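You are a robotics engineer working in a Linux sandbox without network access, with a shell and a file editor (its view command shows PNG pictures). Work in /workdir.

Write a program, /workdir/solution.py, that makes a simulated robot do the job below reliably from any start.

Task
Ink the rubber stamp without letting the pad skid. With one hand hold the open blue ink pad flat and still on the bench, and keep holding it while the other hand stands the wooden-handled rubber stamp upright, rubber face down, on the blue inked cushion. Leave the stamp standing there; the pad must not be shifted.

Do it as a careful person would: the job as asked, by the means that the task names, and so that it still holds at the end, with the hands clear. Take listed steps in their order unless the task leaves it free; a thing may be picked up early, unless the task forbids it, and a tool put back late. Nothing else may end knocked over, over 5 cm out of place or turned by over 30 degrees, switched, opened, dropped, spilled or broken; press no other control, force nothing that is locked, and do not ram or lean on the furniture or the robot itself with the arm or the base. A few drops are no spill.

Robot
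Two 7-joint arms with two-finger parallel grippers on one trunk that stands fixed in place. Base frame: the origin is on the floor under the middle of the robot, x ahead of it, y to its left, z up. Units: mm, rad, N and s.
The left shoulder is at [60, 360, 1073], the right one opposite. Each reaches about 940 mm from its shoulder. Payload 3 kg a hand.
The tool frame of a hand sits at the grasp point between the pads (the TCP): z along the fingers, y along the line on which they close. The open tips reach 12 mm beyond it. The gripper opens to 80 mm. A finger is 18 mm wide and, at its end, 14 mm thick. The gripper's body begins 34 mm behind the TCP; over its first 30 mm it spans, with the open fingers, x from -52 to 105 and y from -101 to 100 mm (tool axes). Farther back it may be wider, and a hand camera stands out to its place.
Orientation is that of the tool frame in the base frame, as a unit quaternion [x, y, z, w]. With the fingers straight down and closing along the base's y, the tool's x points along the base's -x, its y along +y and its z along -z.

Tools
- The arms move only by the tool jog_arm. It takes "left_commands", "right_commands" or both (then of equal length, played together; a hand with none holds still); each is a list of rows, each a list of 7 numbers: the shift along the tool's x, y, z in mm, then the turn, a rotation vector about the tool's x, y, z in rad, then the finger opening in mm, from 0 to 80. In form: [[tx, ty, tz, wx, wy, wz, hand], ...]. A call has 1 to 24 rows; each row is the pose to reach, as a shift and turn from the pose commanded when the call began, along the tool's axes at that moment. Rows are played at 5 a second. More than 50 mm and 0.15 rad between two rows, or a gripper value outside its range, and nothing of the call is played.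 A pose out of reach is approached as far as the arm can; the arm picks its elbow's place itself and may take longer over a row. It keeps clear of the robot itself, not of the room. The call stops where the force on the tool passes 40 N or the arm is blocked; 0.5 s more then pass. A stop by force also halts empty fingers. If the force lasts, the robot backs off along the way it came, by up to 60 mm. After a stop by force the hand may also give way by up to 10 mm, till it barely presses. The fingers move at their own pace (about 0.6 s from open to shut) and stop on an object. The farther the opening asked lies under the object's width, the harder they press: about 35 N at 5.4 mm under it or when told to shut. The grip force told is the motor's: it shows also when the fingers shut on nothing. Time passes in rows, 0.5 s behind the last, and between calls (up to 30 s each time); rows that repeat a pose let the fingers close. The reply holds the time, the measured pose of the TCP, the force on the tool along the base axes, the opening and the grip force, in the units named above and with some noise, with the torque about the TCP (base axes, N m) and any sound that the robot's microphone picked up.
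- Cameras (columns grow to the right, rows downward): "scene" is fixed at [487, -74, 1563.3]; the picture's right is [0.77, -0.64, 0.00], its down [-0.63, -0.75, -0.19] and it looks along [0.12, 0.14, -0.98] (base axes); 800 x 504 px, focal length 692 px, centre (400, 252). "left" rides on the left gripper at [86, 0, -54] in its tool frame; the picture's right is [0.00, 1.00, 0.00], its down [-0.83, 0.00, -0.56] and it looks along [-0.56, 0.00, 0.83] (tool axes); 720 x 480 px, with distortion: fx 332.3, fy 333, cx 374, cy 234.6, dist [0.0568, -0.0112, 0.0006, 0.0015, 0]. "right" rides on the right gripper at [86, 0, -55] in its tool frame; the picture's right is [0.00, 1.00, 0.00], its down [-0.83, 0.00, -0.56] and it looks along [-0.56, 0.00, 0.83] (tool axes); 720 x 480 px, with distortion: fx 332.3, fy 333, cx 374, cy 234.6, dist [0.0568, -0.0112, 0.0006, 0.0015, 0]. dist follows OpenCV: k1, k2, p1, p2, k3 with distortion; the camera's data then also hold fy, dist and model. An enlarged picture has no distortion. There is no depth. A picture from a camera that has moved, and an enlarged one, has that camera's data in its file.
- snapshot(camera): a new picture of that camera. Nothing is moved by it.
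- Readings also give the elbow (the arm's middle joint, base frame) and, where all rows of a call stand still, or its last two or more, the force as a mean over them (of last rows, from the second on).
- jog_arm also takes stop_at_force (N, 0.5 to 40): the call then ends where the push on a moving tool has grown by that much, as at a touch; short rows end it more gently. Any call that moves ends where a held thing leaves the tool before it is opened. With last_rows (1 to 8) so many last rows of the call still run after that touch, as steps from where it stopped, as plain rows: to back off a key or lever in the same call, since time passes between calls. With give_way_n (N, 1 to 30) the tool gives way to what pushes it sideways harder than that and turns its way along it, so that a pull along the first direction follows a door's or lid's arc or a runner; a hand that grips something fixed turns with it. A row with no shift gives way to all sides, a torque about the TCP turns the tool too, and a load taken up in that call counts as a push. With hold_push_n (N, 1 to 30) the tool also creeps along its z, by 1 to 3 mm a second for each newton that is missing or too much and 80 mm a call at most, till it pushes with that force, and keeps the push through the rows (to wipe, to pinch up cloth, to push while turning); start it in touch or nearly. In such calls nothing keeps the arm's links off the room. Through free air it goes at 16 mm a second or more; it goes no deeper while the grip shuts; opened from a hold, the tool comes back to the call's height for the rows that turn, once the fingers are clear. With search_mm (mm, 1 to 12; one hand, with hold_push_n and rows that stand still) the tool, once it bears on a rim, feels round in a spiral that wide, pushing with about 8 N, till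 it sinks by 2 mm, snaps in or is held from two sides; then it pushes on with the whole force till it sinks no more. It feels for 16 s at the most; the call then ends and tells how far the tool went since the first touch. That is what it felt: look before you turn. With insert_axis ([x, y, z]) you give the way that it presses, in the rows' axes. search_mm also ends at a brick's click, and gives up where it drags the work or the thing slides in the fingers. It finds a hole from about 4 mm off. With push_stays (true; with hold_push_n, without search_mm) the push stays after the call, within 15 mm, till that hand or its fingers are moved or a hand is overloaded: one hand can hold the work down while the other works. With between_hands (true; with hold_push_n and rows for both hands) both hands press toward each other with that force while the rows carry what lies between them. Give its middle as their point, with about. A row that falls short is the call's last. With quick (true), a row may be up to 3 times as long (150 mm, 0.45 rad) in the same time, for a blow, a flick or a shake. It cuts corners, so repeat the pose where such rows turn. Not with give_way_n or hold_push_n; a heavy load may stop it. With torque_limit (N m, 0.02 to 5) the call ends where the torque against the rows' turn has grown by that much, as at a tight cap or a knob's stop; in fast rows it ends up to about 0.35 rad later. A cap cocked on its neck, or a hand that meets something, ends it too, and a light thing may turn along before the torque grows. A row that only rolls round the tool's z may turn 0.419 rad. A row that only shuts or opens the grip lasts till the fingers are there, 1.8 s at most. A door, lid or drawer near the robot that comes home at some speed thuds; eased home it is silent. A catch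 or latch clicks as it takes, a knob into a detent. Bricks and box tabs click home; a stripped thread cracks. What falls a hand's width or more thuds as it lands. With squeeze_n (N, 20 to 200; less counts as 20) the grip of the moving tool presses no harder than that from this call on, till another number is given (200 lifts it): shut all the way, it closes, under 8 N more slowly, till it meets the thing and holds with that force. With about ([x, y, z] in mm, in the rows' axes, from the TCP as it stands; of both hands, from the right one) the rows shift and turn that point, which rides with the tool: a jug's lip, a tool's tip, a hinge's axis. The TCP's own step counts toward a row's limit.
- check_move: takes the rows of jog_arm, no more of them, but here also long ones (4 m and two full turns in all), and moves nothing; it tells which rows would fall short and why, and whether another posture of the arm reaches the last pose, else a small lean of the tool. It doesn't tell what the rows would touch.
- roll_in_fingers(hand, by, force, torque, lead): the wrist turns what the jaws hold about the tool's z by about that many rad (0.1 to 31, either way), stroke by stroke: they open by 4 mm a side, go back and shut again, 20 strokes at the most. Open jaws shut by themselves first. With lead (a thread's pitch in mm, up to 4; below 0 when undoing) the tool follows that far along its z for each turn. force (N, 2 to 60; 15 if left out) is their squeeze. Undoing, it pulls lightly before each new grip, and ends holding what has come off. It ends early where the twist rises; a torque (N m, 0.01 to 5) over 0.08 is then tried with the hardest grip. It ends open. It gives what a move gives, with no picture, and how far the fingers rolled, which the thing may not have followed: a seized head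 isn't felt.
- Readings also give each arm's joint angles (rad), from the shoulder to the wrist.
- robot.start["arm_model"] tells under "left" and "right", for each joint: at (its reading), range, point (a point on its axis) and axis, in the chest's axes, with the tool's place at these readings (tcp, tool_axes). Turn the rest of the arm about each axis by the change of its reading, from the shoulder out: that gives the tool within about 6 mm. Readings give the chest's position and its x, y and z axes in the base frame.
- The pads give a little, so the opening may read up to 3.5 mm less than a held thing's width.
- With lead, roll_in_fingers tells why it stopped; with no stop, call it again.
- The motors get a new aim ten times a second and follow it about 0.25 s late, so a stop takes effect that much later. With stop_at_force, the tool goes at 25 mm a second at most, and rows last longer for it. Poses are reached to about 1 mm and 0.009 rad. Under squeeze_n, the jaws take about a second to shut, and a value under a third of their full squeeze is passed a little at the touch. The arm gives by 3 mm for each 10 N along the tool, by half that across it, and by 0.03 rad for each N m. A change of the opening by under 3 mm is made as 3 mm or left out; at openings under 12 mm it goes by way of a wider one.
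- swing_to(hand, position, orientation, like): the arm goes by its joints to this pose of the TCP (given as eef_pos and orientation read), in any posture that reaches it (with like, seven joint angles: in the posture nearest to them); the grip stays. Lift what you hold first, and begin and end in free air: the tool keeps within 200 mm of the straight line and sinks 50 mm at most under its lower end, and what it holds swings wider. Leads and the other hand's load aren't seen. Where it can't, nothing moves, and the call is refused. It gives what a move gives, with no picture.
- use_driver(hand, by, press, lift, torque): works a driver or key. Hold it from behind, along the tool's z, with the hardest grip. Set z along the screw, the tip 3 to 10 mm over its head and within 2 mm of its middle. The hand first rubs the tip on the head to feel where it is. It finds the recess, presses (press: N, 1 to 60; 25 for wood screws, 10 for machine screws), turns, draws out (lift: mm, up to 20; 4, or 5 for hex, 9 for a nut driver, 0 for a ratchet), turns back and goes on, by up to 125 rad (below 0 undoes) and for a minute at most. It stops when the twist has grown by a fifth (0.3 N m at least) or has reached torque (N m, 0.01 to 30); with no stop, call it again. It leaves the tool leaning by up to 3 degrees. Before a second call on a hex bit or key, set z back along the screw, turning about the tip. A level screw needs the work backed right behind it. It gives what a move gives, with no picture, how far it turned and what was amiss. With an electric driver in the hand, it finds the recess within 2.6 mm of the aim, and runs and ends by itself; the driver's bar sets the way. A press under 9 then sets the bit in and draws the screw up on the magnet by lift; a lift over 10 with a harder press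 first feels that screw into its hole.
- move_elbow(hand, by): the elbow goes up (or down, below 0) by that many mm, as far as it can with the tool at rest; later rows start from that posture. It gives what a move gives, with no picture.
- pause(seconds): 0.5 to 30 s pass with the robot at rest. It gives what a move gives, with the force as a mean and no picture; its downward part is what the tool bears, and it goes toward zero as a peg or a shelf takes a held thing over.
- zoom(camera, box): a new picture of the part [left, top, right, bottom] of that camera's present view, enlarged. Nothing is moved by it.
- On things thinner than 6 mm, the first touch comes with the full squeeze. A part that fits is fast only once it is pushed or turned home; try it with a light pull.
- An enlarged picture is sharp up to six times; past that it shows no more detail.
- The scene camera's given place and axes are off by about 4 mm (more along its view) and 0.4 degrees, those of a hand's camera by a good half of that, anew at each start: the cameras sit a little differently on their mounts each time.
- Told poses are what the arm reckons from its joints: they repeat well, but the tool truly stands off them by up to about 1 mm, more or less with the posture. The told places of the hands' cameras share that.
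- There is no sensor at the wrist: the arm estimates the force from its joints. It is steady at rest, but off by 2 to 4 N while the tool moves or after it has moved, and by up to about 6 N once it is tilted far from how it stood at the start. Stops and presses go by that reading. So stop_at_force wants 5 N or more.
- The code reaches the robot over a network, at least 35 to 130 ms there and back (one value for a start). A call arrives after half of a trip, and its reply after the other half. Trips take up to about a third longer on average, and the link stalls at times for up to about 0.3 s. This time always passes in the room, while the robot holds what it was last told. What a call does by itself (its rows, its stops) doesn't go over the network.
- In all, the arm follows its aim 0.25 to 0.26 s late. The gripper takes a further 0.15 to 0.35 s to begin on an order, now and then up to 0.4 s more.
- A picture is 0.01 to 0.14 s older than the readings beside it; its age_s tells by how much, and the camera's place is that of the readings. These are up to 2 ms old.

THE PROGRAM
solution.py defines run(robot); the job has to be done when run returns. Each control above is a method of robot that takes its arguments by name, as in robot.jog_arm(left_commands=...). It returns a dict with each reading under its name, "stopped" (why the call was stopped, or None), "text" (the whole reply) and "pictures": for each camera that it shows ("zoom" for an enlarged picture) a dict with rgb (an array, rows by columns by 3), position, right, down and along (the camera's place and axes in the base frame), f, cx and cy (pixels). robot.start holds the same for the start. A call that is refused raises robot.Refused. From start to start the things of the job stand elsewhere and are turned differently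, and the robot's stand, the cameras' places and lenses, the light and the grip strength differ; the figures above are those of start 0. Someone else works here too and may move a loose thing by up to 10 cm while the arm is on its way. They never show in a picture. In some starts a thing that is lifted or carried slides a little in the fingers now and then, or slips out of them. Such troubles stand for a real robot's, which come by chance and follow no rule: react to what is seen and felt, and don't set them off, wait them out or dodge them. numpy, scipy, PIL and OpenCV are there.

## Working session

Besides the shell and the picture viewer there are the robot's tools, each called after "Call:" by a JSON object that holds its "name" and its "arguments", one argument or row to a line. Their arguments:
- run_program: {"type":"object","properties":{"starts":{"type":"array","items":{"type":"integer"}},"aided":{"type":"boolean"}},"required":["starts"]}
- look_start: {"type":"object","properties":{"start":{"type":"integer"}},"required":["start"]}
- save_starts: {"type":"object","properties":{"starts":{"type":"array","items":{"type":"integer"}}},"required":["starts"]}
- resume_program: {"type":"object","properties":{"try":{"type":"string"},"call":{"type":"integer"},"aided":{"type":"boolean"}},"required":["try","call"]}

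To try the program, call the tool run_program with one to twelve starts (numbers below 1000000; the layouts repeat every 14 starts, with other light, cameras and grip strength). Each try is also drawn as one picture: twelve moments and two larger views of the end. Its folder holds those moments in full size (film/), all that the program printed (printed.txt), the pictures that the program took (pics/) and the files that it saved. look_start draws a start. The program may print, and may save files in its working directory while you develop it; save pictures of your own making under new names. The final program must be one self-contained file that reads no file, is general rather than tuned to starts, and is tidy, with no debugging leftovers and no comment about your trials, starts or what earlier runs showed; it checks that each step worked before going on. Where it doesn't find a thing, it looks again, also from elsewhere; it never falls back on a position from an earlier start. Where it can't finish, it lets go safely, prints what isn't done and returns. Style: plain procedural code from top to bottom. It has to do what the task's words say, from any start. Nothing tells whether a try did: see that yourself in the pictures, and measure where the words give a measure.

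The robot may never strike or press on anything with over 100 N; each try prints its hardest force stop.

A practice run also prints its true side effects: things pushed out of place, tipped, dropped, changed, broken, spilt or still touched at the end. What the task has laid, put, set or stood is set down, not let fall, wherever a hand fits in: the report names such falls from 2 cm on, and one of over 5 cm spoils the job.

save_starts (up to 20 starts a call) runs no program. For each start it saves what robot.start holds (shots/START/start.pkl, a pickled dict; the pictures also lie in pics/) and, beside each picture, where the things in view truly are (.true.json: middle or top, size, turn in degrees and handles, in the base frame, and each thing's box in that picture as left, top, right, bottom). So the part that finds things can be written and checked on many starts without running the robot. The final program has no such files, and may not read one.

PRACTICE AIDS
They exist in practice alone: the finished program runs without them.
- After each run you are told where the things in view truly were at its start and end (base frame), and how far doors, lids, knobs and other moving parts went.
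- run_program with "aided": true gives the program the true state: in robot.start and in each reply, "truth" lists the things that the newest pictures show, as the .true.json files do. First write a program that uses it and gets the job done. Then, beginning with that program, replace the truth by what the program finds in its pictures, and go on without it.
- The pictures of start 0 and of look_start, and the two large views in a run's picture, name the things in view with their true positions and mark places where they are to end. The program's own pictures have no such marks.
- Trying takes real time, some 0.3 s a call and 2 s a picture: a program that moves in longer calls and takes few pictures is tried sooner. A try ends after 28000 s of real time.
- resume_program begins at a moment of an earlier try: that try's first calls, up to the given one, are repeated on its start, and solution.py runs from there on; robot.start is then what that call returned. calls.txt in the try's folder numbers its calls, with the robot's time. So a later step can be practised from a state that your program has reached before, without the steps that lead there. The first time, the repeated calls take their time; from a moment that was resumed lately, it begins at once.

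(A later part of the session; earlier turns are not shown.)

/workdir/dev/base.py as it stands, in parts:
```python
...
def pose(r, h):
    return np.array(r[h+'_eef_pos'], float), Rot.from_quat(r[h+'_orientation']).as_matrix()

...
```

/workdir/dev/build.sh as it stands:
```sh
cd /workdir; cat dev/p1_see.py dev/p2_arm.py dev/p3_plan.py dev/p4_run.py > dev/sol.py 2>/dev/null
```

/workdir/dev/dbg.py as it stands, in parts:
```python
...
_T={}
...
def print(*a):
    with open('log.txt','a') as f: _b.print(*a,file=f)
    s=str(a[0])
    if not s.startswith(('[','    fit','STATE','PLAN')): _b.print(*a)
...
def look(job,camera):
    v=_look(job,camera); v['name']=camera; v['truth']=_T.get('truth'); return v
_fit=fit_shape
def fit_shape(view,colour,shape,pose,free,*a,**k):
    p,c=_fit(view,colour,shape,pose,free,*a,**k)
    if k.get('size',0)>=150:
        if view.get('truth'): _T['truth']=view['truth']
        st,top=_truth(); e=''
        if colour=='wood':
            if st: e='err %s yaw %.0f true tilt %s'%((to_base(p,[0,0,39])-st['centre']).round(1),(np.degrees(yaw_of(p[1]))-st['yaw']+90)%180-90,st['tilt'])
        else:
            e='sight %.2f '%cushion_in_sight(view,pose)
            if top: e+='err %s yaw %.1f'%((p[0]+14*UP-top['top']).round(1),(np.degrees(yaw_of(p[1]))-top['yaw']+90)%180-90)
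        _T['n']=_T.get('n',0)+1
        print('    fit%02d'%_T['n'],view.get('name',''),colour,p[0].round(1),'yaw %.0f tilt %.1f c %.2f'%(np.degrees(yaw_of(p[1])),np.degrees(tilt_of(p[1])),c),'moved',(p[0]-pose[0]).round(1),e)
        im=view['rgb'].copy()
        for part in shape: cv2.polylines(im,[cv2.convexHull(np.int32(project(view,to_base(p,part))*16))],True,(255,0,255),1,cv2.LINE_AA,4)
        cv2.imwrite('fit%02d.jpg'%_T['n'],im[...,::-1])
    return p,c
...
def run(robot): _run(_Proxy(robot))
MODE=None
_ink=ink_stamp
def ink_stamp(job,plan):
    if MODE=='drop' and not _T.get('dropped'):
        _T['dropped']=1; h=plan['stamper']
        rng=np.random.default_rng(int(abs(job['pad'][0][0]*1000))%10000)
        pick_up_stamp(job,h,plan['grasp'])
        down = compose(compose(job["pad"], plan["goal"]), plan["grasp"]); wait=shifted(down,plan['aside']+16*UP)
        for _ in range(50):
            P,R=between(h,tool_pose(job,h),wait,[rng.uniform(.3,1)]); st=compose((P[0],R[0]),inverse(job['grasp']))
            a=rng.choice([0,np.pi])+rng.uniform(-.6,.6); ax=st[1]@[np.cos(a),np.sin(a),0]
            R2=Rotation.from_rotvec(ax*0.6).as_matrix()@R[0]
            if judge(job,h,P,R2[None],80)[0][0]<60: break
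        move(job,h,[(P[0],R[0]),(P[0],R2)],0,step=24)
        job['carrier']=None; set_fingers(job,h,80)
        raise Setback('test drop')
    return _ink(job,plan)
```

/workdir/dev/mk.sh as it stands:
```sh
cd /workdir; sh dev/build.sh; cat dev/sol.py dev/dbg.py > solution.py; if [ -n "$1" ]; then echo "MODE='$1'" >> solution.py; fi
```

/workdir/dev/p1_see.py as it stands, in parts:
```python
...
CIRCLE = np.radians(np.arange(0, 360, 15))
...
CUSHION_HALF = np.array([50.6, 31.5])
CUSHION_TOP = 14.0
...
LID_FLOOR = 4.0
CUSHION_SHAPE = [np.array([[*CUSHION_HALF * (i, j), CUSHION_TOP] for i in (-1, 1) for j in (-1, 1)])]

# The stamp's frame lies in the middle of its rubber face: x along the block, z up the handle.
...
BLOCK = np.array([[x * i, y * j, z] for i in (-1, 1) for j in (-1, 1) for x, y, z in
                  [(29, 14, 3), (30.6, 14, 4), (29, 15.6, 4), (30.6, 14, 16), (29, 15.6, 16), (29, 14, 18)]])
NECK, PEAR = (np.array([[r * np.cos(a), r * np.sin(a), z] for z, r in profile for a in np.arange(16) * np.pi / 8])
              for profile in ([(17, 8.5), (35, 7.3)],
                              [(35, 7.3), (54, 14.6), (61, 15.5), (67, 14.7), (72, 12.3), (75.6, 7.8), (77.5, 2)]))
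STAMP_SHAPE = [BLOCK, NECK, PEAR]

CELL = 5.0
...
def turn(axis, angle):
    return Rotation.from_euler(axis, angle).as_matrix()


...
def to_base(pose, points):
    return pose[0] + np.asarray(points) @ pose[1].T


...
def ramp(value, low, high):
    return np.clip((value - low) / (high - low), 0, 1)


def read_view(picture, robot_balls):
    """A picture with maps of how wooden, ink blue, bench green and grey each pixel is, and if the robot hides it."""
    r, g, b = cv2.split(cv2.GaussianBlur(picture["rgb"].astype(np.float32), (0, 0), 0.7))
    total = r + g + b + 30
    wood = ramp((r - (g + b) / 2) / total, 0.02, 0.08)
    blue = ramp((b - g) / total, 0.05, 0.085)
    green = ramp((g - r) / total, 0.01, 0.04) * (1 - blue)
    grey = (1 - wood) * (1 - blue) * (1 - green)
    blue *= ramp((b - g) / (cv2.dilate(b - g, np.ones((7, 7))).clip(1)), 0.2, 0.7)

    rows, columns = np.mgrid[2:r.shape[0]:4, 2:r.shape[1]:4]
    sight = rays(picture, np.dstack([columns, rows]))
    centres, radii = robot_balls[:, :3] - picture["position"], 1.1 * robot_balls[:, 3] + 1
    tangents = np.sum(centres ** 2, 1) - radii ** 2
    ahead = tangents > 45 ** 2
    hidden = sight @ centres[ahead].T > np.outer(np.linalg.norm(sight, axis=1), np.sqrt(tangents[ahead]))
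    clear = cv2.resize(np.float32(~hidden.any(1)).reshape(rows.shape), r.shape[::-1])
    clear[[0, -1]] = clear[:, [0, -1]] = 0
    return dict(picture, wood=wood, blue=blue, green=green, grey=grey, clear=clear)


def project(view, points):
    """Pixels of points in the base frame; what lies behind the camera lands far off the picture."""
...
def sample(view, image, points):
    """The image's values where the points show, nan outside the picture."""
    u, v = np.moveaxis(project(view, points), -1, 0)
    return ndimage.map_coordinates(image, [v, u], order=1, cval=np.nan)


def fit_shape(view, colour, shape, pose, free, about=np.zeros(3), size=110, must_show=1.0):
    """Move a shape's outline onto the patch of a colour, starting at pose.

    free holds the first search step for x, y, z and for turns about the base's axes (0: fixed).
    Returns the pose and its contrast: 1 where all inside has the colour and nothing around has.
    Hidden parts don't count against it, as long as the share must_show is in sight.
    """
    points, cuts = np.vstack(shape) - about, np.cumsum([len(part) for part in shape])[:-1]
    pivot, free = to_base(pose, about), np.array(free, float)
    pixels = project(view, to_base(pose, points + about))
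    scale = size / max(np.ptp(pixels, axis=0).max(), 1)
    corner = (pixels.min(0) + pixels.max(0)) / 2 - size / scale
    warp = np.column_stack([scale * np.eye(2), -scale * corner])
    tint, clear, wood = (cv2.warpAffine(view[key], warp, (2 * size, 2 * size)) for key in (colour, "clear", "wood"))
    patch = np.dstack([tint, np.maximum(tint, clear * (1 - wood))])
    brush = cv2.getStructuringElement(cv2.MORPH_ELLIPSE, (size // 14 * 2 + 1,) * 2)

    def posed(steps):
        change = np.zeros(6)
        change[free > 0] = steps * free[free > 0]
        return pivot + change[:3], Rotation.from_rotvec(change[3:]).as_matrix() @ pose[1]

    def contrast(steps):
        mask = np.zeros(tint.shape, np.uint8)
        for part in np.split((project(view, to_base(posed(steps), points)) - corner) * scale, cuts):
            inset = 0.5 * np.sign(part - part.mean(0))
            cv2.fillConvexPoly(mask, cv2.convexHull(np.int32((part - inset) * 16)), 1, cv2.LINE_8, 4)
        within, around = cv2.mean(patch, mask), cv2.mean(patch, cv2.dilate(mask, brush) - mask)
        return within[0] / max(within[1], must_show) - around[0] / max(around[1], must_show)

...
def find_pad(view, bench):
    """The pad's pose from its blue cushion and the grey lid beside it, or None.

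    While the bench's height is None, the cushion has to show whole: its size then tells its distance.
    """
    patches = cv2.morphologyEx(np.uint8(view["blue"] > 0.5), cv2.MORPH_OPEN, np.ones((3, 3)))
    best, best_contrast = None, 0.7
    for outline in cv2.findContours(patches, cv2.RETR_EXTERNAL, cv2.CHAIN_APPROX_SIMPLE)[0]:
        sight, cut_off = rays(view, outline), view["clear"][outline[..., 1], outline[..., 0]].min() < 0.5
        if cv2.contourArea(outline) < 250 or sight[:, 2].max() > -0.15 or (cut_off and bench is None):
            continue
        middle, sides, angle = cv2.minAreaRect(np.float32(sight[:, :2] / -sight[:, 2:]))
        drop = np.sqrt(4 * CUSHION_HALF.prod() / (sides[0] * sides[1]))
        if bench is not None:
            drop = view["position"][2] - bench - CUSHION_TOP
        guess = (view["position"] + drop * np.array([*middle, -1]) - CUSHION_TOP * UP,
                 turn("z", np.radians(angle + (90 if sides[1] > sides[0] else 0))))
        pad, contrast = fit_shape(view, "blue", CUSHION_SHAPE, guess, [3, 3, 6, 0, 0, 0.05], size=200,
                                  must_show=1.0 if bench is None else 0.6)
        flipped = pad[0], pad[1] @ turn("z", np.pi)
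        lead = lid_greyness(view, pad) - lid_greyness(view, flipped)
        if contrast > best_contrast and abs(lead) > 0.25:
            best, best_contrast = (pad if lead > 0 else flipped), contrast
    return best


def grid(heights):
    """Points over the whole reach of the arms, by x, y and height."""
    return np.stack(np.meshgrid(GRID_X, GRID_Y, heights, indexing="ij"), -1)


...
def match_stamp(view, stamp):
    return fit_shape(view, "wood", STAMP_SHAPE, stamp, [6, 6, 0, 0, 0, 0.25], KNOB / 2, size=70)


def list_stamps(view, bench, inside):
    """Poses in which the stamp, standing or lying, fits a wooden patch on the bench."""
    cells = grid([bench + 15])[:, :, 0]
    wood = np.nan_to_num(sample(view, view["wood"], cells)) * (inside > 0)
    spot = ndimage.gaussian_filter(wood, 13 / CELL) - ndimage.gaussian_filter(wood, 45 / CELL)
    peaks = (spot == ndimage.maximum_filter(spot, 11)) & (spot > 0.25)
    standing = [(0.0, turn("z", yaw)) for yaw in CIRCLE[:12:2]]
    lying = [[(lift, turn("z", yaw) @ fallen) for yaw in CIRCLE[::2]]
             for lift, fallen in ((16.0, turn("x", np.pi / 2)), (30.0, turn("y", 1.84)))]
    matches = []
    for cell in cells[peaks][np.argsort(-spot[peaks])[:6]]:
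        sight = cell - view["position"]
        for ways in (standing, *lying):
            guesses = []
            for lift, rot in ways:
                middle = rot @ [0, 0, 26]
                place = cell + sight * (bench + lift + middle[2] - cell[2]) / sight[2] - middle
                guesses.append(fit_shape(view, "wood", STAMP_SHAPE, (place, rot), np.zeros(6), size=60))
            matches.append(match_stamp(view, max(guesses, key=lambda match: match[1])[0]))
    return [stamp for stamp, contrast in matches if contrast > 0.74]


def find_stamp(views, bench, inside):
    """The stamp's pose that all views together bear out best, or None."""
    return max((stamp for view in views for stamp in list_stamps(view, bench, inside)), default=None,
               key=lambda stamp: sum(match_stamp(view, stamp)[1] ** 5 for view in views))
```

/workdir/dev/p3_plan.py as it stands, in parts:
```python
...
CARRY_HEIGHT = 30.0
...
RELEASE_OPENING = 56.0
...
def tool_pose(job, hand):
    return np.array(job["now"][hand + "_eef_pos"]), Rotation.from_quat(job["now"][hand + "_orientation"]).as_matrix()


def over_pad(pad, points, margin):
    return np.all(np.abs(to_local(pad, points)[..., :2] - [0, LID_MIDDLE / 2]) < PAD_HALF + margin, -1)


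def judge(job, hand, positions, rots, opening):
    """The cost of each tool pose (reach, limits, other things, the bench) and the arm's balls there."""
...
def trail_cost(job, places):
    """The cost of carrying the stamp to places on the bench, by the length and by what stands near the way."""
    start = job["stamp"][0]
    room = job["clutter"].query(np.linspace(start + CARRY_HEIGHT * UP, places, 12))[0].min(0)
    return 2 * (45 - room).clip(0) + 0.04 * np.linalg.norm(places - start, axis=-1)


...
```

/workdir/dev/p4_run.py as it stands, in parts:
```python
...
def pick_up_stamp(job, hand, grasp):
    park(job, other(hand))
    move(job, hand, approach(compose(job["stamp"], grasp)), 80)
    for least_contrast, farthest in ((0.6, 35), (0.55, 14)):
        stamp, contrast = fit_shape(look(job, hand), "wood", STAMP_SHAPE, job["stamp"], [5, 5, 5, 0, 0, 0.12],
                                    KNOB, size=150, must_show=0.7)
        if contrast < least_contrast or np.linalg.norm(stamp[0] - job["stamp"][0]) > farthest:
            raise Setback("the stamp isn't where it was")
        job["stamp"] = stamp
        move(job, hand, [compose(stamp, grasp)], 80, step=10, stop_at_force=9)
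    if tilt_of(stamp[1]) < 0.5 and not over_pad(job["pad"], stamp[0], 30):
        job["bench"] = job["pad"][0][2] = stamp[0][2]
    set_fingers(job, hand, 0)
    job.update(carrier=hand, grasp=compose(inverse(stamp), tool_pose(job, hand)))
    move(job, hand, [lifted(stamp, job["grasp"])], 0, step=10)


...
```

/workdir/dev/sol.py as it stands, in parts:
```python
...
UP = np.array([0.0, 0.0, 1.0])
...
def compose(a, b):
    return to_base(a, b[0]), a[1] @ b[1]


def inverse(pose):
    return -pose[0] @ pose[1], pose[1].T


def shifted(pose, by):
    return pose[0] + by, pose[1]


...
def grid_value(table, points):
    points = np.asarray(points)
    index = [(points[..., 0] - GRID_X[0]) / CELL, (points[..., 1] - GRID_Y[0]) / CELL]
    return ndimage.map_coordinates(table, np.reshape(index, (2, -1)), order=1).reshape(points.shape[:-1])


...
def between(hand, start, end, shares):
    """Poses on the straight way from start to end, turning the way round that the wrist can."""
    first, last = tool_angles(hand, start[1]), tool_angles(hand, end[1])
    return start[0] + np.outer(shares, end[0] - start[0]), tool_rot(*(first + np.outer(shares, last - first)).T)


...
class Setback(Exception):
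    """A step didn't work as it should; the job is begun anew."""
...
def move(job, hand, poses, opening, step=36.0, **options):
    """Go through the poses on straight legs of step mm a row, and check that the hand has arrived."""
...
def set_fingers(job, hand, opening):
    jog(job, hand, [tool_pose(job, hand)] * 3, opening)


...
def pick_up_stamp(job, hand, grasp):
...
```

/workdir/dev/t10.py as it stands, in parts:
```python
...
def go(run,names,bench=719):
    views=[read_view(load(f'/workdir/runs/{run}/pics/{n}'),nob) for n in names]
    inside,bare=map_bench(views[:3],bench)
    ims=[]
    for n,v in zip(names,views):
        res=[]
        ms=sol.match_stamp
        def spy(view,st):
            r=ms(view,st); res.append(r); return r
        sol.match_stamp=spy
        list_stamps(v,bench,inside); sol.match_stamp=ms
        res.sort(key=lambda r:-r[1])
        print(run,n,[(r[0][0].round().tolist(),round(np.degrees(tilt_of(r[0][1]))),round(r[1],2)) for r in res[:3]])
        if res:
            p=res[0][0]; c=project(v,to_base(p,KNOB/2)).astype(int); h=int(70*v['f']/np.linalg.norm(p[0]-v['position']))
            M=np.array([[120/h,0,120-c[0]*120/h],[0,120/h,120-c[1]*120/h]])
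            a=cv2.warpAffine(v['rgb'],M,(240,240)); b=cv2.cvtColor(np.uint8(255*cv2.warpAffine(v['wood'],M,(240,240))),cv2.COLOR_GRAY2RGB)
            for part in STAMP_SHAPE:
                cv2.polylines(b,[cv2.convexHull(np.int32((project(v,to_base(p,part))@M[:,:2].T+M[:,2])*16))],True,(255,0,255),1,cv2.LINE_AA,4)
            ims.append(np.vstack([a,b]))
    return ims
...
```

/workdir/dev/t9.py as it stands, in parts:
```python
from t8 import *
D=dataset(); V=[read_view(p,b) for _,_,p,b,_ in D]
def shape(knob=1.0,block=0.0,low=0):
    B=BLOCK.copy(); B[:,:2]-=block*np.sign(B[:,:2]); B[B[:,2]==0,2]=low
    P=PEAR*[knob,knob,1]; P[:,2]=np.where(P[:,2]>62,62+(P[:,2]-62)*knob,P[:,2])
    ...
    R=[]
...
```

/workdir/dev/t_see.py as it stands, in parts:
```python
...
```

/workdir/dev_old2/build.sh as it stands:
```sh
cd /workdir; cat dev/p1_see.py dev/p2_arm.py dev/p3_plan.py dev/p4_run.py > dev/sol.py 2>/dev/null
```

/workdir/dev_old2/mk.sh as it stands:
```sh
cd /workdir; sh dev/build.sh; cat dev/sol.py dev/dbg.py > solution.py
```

```bash
cd /workdir; export OMP_NUM_THREADS=1 OPENBLAS_NUM_THREADS=1; rm -rf dev_old3; cp -r dev dev_old3
python3 - <<'E'
import re
p='dev/p1_see.py'; s=open(p).read()
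def rep(a,b,cnt=1):
    global s
    assert s.count(a)>=1,a
    s=s.replace(a,b)
rep('''CUSHION_SHAPE = [np.array([[*CUSHION_HALF * (i, j), CUSHION_TOP] for i in (-1, 1) for j in (-1, 1)])]
''','''CUSHION_SHAPE = dict(colour="blue", labels=[],
                     parts=[np.array([[*CUSHION_HALF * (i, j), CUSHION_TOP] for i in (-1, 1) for j in (-1, 1)])])
''')
rep('''STAMP_SHAPE = [BLOCK, NECK, PEAR]
''','''STAMP_SHAPE = dict(colour="wood", parts=[BLOCK, NECK, PEAR],
                   labels=[np.array([[x, y, z] for x in (-27, 27) for z in (5, 16)]) for y in (-15.6, 15.6)])
''')
rep('''    wood = ramp((r - (g + b) / 2) / total, 0.02, 0.08)
''','''    warmth = (r - (g + b) / 2) / total
    wood = ramp(warmth, 0.02, 0.08) * ramp(cv2.dilate(warmth, np.ones((5, 5))), 0.055, 0.085)
''')
rep('def fit_shape(view, colour, shape, pose,','def fit_shape(view, shape, pose,')
rep('''"""Move a shape's outline onto the patch of a colour, starting at pose.''','''"""Move a shape's outline onto the patch of its colour, starting at pose.''')
rep('''    Hidden parts don't count against it, as long as the share must_show is in sight.''','''    Labels don't count, nor do hidden parts, as long as the share must_show is in sight.''')
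rep('''    points, cuts = np.vstack(shape) - about, np.cumsum([len(part) for part in shape])[:-1]
''','''    pieces = shape["parts"] + shape["labels"]
    points, cuts = np.vstack(pieces) - about, np.cumsum([len(piece) for piece in pieces])[:-1]
''')
rep('''    tint, clear, wood = (cv2.warpAffine(view[key], warp, (2 * size, 2 * size)) for key in (colour, "clear", "wood"))
''','''    tint, clear, wood = (cv2.warpAffine(view[key], warp, (2 * size, 2 * size))
                         for key in (shape["colour"], "clear", "wood"))
''')
rep('''        for part in np.split((project(view, to_base(posed(steps), points)) - corner) * scale, cuts):
            inset = 0.5 * np.sign(part - part.mean(0))
            cv2.fillConvexPoly(mask, cv2.convexHull(np.int32((part - inset) * 16)), 1, cv2.LINE_8, 4)
        within, around = cv2.mean(patch, mask), cv2.mean(patch, cv2.dilate(mask, brush) - mask)
''','''        for k, piece in enumerate(np.split((project(view, to_base(posed(steps), points)) - corner) * scale, cuts)):
            hull = cv2.convexHull(np.int32((piece - 0.5 * np.sign(piece - piece.mean(0))) * 16))
            cv2.fillConvexPoly(mask, hull, 2 if k < len(shape["parts"]) else 1, cv2.LINE_8, 4)
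        within, around = cv2.mean(patch, mask // 2), cv2.mean(patch, cv2.dilate(mask, brush) * (mask == 0))
''')
rep('fit_shape(view, "blue", ','fit_shape(view, ')
rep('fit_shape(view, "wood", ','fit_shape(view, ')
rep('''        pad, contrast = fit_shape(view, CUSHION_SHAPE, guess, [3, 3, 6, 0, 0, 0.05], size=200,
''','''        pad, contrast = fit_shape(view, CUSHION_SHAPE, guess, [3, 3, 6, 0, 0, 0.05], size=200,
''')
a=s.index('def list_stamps'); b=s.index('def find_stamp')
s=s[:a]+'''def list_stamps(view, bench, inside):
    """Poses in which the stamp, standing or lying, fits a wooden patch on the bench."""
    cells = grid([bench + 15])[:, :, 0]
    wood = np.nan_to_num(sample(view, view["wood"], cells)) * (inside > 0)
    spot = ndimage.gaussian_filter(wood, 13 / CELL) - ndimage.gaussian_filter(wood, 45 / CELL)
    peaks = (spot == ndimage.maximum_filter(spot, 11)) & (spot > 0.2)
    standing = [(0.0, turn("z", yaw)) for yaw in CIRCLE[:12:2]]
    lying = [[(lift, turn("z", yaw) @ fallen) for yaw in CIRCLE[::2]]
             for lift, fallen in ((16.0, turn("x", np.pi / 2)), (30.0, turn("y", 1.84)))]
    matches = []
    for cell in cells[peaks][np.argsort(-spot[peaks])[:8]]:
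        sight = cell - view["position"]
        for ways in (standing, *lying):
            guesses = []
            for lift, rot in ways:
                for middle in np.outer([12, 30, 52], rot[:, 2]):
                    place = cell + sight * (bench + lift + middle[2] - cell[2]) / sight[2] - middle
                    guesses.append(fit_shape(view, STAMP_SHAPE, (place, rot), np.zeros(6), size=50))
            matches += [match_stamp(view, guess[0]) for guess in sorted(guesses, key=lambda guess: -guess[1])[:2]
                        if guess[1] > 0.35]
    return [stamp for stamp, contrast in matches if contrast > 0.74]


'''+s[b:]
open(p,'w').write(s)
p='dev/p4_run.py'; s=open(p).read()
rep('fit_shape(view, "blue", ','fit_shape(view, ')
rep('fit_shape(view, "wood", ','fit_shape(view, ')
rep('fit_shape(look(job, hand), "wood", ','fit_shape(look(job, hand), ')
open(p,'w').write(s)
p='dev/dbg.py'; s=open(p).read()
rep('''def fit_shape(view,colour,shape,pose,free,*a,**k):
    p,c=_fit(view,colour,shape,pose,free,*a,**k)''','''def fit_shape(view,shape,pose,free,*a,**k):
    p,c=_fit(view,shape,pose,free,*a,**k); colour=shape['colour']''')
rep('for part in shape:',"for part in shape['parts']:")
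open(p,'w').write(s)
E
sed -i "s/for part in STAMP_SHAPE:/for part in STAMP_SHAPE['parts']+STAMP_SHAPE['labels']:/" dev/t10.py
sh dev/build.sh; time python3 dev/t10.py; cat dev/t8.py
```

```text
012_start39 055_scene [([699.0, 63.0, 735.0], 90, 0.83), ([699.0, 63.0, 735.0], 90, 0.83), ([732.0, 28.0, 719.0], 0, 0.71)]
012_start39 056_left [([693.0, 68.0, 735.0], 90, 0.89), ([662.0, 34.0, 735.0], 90, 0.67), ([1044.0, 677.0, 749.0], 105, 0.62)]
012_start39 057_right [([691.0, 62.0, 735.0], 90, 0.8), ([687.0, 47.0, 749.0], 105, 0.72), ([686.0, 46.0, 749.0], 105, 0.72)]
012_start39 061_left [([694.0, 66.0, 735.0], 90, 0.88), ([699.0, 51.0, 719.0], 0, 0.67), ([699.0, 50.0, 719.0], 0, 0.67)]
012_start39 062_right [([695.0, 65.0, 735.0], 90, 0.85), ([695.0, 65.0, 735.0], 90, 0.85), ([689.0, 52.0, 749.0], 105, 0.66)]
012_start39 066_left [([695.0, 66.0, 735.0], 90, 0.9), ([695.0, 66.0, 735.0], 90, 0.89), ([721.0, 52.0, 719.0], 0, 0.6)]
012_start39 067_right [([694.0, 65.0, 735.0], 90, 0.91), ([690.0, 52.0, 749.0], 105, 0.73), ([689.0, 52.0, 749.0], 105, 0.7)]
012_start32 019_scene [([932.0, 91.0, 735.0], 90, 0.53), ([926.0, 71.0, 735.0], 90, 0.53), ([971.0, 71.0, 719.0], 0, 0.52)]
012_start32 020_left [([731.0, 19.0, 735.0], 90, 0.73), ([717.0, -40.0, 735.0], 90, 0.53), ([942.0, 619.0, 735.0], 90, 0.49)]
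012_start32 021_right [([738.0, 19.0, 735.0], 90, 0.79), ([1048.0, 126.0, 735.0], 90, 0.63), ([1074.0, 218.0, 735.0], 90, 0.63)]
012_start32 025_left [([730.0, 19.0, 735.0], 90, 0.8), ([730.0, 19.0, 735.0], 90, 0.79), ([1001.0, 40.0, 735.0], 90, 0.61)]
012_start32 026_right [([738.0, 17.0, 735.0], 90, 0.71), ([717.0, -41.0, 749.0], 105, 0.61), ([707.0, -40.0, 749.0], 105, 0.55)]
012_start32 030_left [([730.0, 20.0, 735.0], 90, 0.73), ([730.0, 19.0, 735.0], 90, 0.73), ([729.0, 20.0, 735.0], 90, 0.72)]
012_start32 031_right [([737.0, 19.0, 735.0], 90, 0.75), ([706.0, -40.0, 749.0], 105, 0.58), ([717.0, -21.0, 719.0], 0, 0.58)]
# close-up stamp fits from saved runs, with perturbed first guesses
from common import *
import glob,re,os
def tool_of(p):
    y=p['right']; z=0.83*p['along']-0.56*p['down']; z/=np.linalg.norm(z); x=np.cross(y,z); R=np.column_stack([x,np.cross(z,x),z])
    return p['position']-R@[86,0,-54.5],R
def dataset():
    out=[]
    for d in sorted(glob.glob('/workdir/runs/0*_start*')):
        if int(d.split('/')[-1][:3])<8: continue
        n=int(d.split('start')[-1]); L=n%14
        s=pickle.load(open(f'/workdir/shots/{L}/start.pkl','rb'))
        t=json.load(open(f'/workdir/shots/{L}/pics/000_scene.true.json'))['things']; st=[a for a in t if a['name']=='rubber stamp'][0]
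        true=(np.array(st['centre'])-39*UP,turn('z',np.radians(st['yaw'])))
        k=0
        for f in sorted(glob.glob(d+'/pics/*.png'))[3:9]:
            h=f[:-4].split('_')[-1]
            if h=='scene': continue
            p=load(f[:-4]); T=tool_of(p); dist=np.linalg.norm(T[0]-to_base(true,KNOB))
            if dist>90 or k>=2 and n!=24: continue
            arm=read_arm(s,h); q=solve_arm(arm,T[0][None],T[1][None])[0]
            out.append((f[14:],dist,p,arm_balls(arm,q,80)[0],true)); k+=1
    return out
if __name__=='__main__':
    D=dataset(); rng=np.random.default_rng(0); bad=0; allc=[]; far=[]; E=[]
    for name,dist,p,balls,true in D[int(sys.argv[1])::2]:
        v=read_view(p,balls); res=[]
        for _ in range(6):
            a=12 if dist>25 else 6
            g=(true[0]+rng.uniform(-a,a,3),turn('z',rng.uniform(-.12,.12))@true[1])
            q,c=fit_shape(v,'wood',STAMP_SHAPE,g,[5,5,5,0,0,.12],KNOB,size=150,must_show=0.7)
            res.append([*(q[0]-true[0]),c])
        res=np.array(res); b=res[res[:,3].argmax()]; off=np.linalg.norm(res[:,:3]-b[:3],axis=1); bad+=(off>4).sum(); allc+=list(res[:,3]); E+=list(res[:,:3])
        a=rng.uniform(0,6.28); g=shifted(true,rng.uniform(40,80)*np.array([np.cos(a),np.sin(a),0]))
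        q,c=fit_shape(v,'wood',STAMP_SHAPE,g,[5,5,5,0,0,.12],KNOB,size=150,must_show=0.7)
        if np.linalg.norm(q[0]-true[0])>12: far.append(round(c,2))
        if len(sys.argv)>2: print(name,round(dist),b.round(2),'minc %.2f'%res[:,3].min(),off.round().astype(int))
    E=np.array(E)
    print('bad',bad,'of',len(allc),'contrast pct',np.percentile(allc,[0,2,10,50]).round(2),'err mean',E.mean(0).round(1),'norm pct',np.percentile(np.linalg.norm(E,axis=1),[50,90,99,100]).round(1),'wrong place contrasts',sorted(far)[-6:])
real	0m12.858s
user	0m12.740s
sys	0m0.108s
```

View /workdir/pics/a.png

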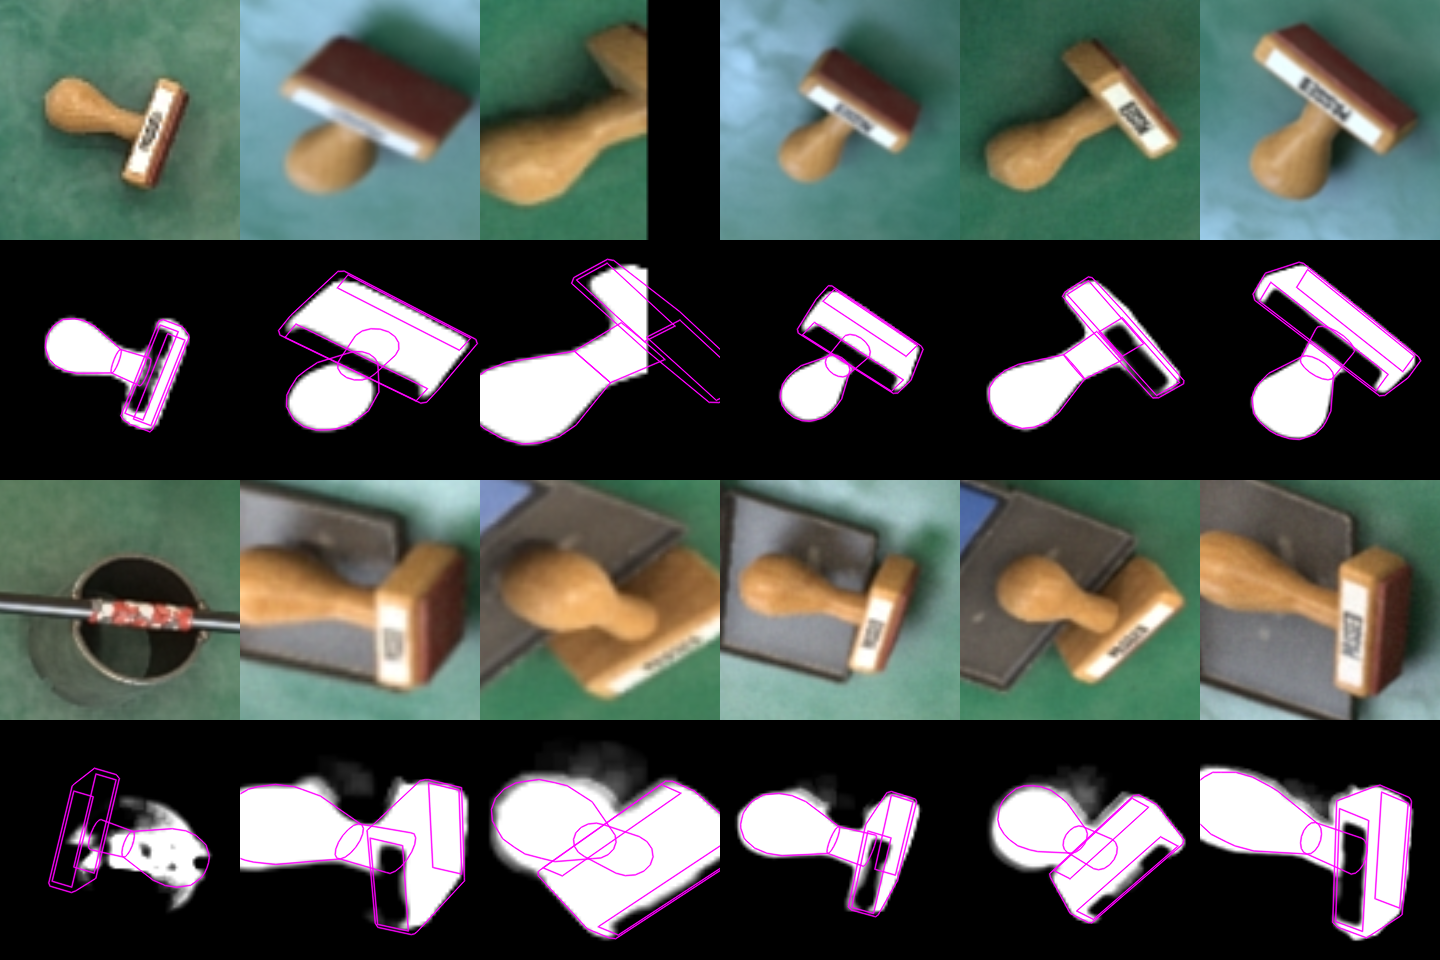

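```bash
cd /workdir; export OMP_NUM_THREADS=1 OPENBLAS_NUM_THREADS=1; sed -i 's/for z in (5, 16)\])/for z in (6, 17)])/' dev/p1_see.py; sh dev/build.sh; sed -i "s/fit_shape(v,'wood',/fit_shape(v,/; s/fit_shape(v,'blue',/fit_shape(v,/" dev/t8.py dev/t9.py
(python3 dev/t_see.py 0 30 > /tmp/a.txt; python3 dev/t8.py 0 >> /tmp/a.txt) & (python3 dev/t_see.py 30 60 > /tmp/b.txt; python3 dev/t8.py 1 >> /tmp/b.txt); wait; cat /tmp/a.txt /tmp/b.txt | sed 's/|s.*bench/bench/'
```

```text
 0 bench 717 edge 565 st [3 4] 2 t0 2.4s
 1 bench 714 edge 665 st [ 4 -2] 0 t0 2.8s
 2 bench 720 edge 610 st [ -9 -11] -2 t0 3.3s
 3 bench 716 edge 605 st [-1 -4] -2 t0 4.2s
 4 bench 723 edge 560 st [-7  1] -0 t0 2.8s
 5 bench 716 edge 615 st [ 0 -2] -1 t0 3.1s
 6 bench 716 edge 615 st [ 8 -5] -0 t0 3.1s
 7 bench 718 edge 610 st [ 0 -3] 0 t0 2.9s
 8 bench 721 edge 665 st [ 2 -1] 1 t0 3.4s
 9 bench 717 edge 615 st [ 3 -5] -0 t0 4.2s
10 bench 719 edge 555 st [ 1 -4] -1 t0 3.1s
11 bench 727 edge 560 st [-2  1] -0 t0 2.3s
12 bench 724 edge 565 st [0 1] 2 t0 2.5s
13 bench 714 edge 665 st [-1 -1] -1 t0 2.7s
14 bench 708 edge 565 st [11  7] -1 t0 3.2s
15 bench 718 edge 665 st [-4 -6] -0 t0 1.6s
16 bench 717 edge 615 st [ 0 -3] -0 t0 2.9s
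17 bench 720 edge 615 st [-1 -1] 1 t0 3.9s
18 bench 717 edge 565 st [-1  1] 0 t0 2.8s
19 bench 726 edge 610 st [-5  1] -1 t0 2.8s
20 bench 722 edge 615 st [-3 -2] -1 t0 2.8s
21 bench 720 edge 615 st [-2 -1] 1 t0 2.3s
22 bench 716 edge 665 st [-2  1] 1 t0 3.6s
23 bench 723 edge 610 st [ 6 -1] 0 t0 3.3s
24 bench 730 edge 560 st [-5 11] -1 t0 3.4s
25 bench 725 edge 560 st [ 3 -6] 0 t0 3.4s
26 bench 722 edge 565 st [  3 -12] 2 t0 3.5s
27 bench 718 edge 660 st [-6  1] -1 t0 2.2s
28 bench 717 edge 560 st [-4  1] 0 t0 2.9s
29 bench 714 edge 665 st [ 3 -4] 0 t0 3.0s
bad 11 of 228 contrast pct [0.32 0.73 0.79 0.96] err mean [ 0.1  0.1 -0. ] norm pct [ 3.5  5.4 10.2 27.2] wrong place contrasts [0.34, 0.36, 0.41, 0.46, 0.47, 0.6]
30 bench 718 edge 615 st [6 4] -0 t0 3.6s
31 bench 716 edge 615 st [7 6] -0 t0 3.1s
32 bench 717 edge 565 st [-2  0] 0 t0 3.0s
33 bench 719 edge 610 st [-4 -2] -1 t0 2.9s
34 bench 719 edge 615 st [2 0] -1 t0 3.0s
35 bench 721 edge 615 st [-2  1] 1 t0 2.6s
36 bench 709 edge 665 st [2 4] -0 t0 3.3s
37 bench 722 edge 615 st [0 3] -2 t0 2.4s
38 bench 712 edge 570 st [3 1] 2 t0 3.0s
39 bench 717 edge 565 st [1 2] -1 t0 2.8s
40 bench 714 edge 565 st [ 2 -2] 1 t0 2.7s
41 bench 715 edge 665 st [ 5 -1] -0 t0 3.8s
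42 bench 714 edge 565 st [ 0 -1] 0 t0 2.8s
43 bench 716 edge 665 st [ 3 -1] -5 t0 2.5s
44 bench 724 edge 610 st [-7 -9] -3 t0 2.7s
45 bench 715 edge 615 st [4 1] -1 t0 3.4s
46 bench 715 edge 560 st [ 3 -5] -2 t0 2.1s
47 bench 716 edge 615 st [ 5 -6] -0 t0 2.7s
48 bench 723 edge 615 st [ 5 -5] -0 t0 2.4s
49 bench 715 edge 615 st [3 1] 1 t0 2.9s
50 bench 713 edge 665 st [ 8 -3] 2 t0 2.4s
51 bench 721 edge 610 st [5 3] -1 t0 2.5s
52 bench 717 edge 570 st [4 1] -0 t0 3.1s
53 bench 726 edge 565 st [-8 -3] -0 t0 2.9s
54 bench 717 edge 560 st [-5 10] -0 t0 2.6s
55 bench 718 edge 665 st [5 7] 1 t0 3.5s
56 bench 724 edge 565 st [-4 -9] -2 t0 3.1s
57 bench 710 edge 665 st [8 5] 1 t0 3.7s
58 bench 719 edge 615 st [ 0 -1] 2 t0 4.0s
59 bench 719 edge 615 st [-3  1] -1 t0 2.1s
bad 4 of 228 contrast pct [0.75 0.75 0.79 0.89] err mean [ 0.2  0.1 -1.1] norm pct [3.7 5.7 7.8 8.2] wrong place contrasts [0.36, 0.39, 0.39, 0.39, 0.4, 0.49]
```

```bash
cd /workdir; export OMP_NUM_THREADS=1 OPENBLAS_NUM_THREADS=1
python3 - <<'E'
p='dev/p3_plan.py'; s=open(p).read()
def rep(a,b):
    global s
    assert s.count(a)==1,a
    s=s.replace(a,b)
rep('''    """The cost of carrying the stamp to places on the bench, by the length and by what stands near the way."""
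    start = job["stamp"][0]
    room = job["clutter"].query(np.linspace(start + CARRY_HEIGHT * UP, places, 12))[0].min(0)
    return 2 * (45 - room).clip(0) + 0.04 * np.linalg.norm(places - start, axis=-1)
''','''    """The cost of carrying the stamp to places: a short way is best, off the pad, other things and the bench's edge."""
    start = job["stamp"][0]
    trail = np.linspace(start + CARRY_HEIGHT * UP, places, 12)
    return (0.04 * np.linalg.norm(places - start, axis=-1) + 30 * over_pad(job["pad"], trail, 20).mean(0)
            + 2 * (45 - job["clutter"].query(trail)[0].min(0)).clip(0)
            + 0.5 * (110 - grid_value(job["inside"], places)).clip(0))
''')
open(p,'w').write(s)
p='dev/dbg.py'; s=open(p).read()
s=s[:s.index('MODE=None')]+'''MODE=None
_ink=ink_stamp
def ink_stamp(job,plan):
    if MODE in('drop','lay') and not _T.get('dropped'):
        _T['dropped']=1; h=plan['stamper']
        rng=np.random.default_rng(int(abs(job['pad'][0][0]*1000))%10000)
        pick_up_stamp(job,h,plan['grasp'])
        down = compose(compose(job["pad"], plan["goal"]), plan["grasp"]); wait=shifted(down,plan['aside']+16*UP)
        for _ in range(200):
            P,R=between(h,tool_pose(job,h),wait,[rng.uniform(.2,1)]); st=compose((P[0],R[0]),inverse(job['grasp']))
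            R0=R[0]
            if MODE=='lay': R0=turn('z',rng.uniform(-1.2,1.2))@R0; st=compose((P[0],R0),inverse(job['grasp']))
            a=rng.choice([0,np.pi])+rng.uniform(-.3,.3); ax=st[1]@[np.cos(a),np.sin(a),0]
            R2=Rotation.from_rotvec(ax*(0.6 if MODE=='drop' else 0.95)).as_matrix()@R0
            P2=P[0]-(25*UP if MODE=='lay' else 0)
            if judge(job,h,P2[None],R2[None],80)[0][0]<60 and abs(R2[2,1])<0.6: break
        move(job,h,[(P[0],R0),(P[0],R2),(P2,R2)],0,step=24)
        job['carrier']=None; set_fingers(job,h,80)
        raise Setback('test drop')
    return _ink(job,plan)
_low=lower_to_touch
def lower_to_touch(job,hand,level):
    if MODE=='over' and hand==job['carrier'] and not _T.get('dropped'):
        _T['dropped']=1; job['carrier']=None; set_fingers(job,hand,RELEASE_OPENING); raise Setback('test drop')
    return _low(job,hand,level)
'''
open(p,'w').write(s)
from scipy.spatial import cKDTree
import numpy as np
t=cKDTree(np.empty((0,3))); print(t.query(np.zeros((2,2,3)),distance_upper_bound=110)[0], t.query(np.zeros((2,3)))[0])
E
sh dev/mk.sh lay; (python3 dev/t4.py 0 7 > /tmp/a.txt & python3 dev/t4.py 7 14 > /tmp/b.txt; wait); cat /tmp/a.txt /tmp/b.txt | cut -c1-220
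```

```text
[[inf inf]
 [inf inf]] [inf inf]
0 5 r cost 36 pick [-11  20   0] set [131  20   0] hold [-64  24   0] goal 0 180 at [-1. 91.] gap 37 room 133 157 aside [120.   0.] q4 1.3 1.7 2.1 9.8s
1 16 l cost 49 pick [-146   20    0] set [-122   20    0] hold [43 24  0] goal 10 0 at [-36.  75.] gap 35 room 91 144 aside [  0. 120.] q4 1.3 1.0 1.8 12.1s
2 11 l cost 84 pick [-44  30   0] set [-59  30   0] hold [106  24 -12] goal -10 0 at [38. 58.] gap 28 room 31 46 aside [ 60. 104.] q4 1.9 1.4 1.0 9.7s
3 6 r cost 63 pick [-11  20   0] set [56 20  0] hold [-94  24   0] goal 0 0 at [-37.  88.] gap 31 room 90 62 aside [  60. -104.] q4 1.6 2.0 1.0 10.3s
4 15 r cost 55 pick [110  30   0] set [97 30  0] hold [-68  24   0] goal 0 180 at [-3. 89.] gap 35 room 53 27 aside [120.   0.] q4 1.2 1.7 1.4 11.2s
5 6 l cost 65 pick [-22  30   0] set [-66  30   0] hold [54 24  0] goal 10 0 at [-35.  90.] gap 22 room 29 79 aside [  0. 120.] q4 1.8 1.0 1.7 5.9s
6 9 l cost 95 pick [  3   0 -20] set [-20   0 -20] hold [10 24  0] goal 0 0 at [-34.  91.] gap 23 room 45 7 aside [ 60. 104.] q4 1.0 1.1 2.1 6.1s
7 5 l cost 36 pick [-73  20   0] set [-62  20   0] hold [103  24   0] goal 0 0 at [35. 90.] gap 39 room 33 84 aside [ 60. 104.] q4 2.0 1.7 1.1 9.9s
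8 9 r cost 108 pick [10 38  0] set [81 38  0] hold [-54  24   0] goal -10 -180 at [-1. 91.] gap 37 room 51 49 aside [-104.  -60.] q4 0.9 0.8 1.0 9.3s
9 5 l cost 33 pick [-90  20   0] set [-103   20    0] hold [47 24  0] goal 0 0 at [-35.  90.] gap 36 room 85 59 aside [  0. 120.] q4 1.9 1.0 1.8 8.5s
10 12 r cost 85 pick [80 38  0] set [57 38  0] hold [-108   24    0] goal 10 0 at [-38.  60.] gap 29 room 85 19 aside [  -0. -120.] q4 1.4 1.3 1.3 10.4s
11 11 l cost 47 pick [-3 20  0] set [-121   20    0] hold [29 15  0] goal 0 0 at [-34.  89.] gap 32 room 95 26 aside [  0. 120.] q4 1.9 1.0 2.2 8.7s
12 12 r cost 95 pick [ 3 30  0] set [86 30  0] hold [-64  24   0] goal -10 0 at [37. 88.] gap 27 room 48 46 aside [-147.  -85.] q4 1.4 0.9 1.3 10.3s
13 18 r cost 48 pick [56 20  0] set [79 20  0] hold [-56  24   0] goal 0 0 at [33. 91.] gap 39 room 96 149 aside [104. -60.] q4 1.2 1.5 1.6 10.5s
```

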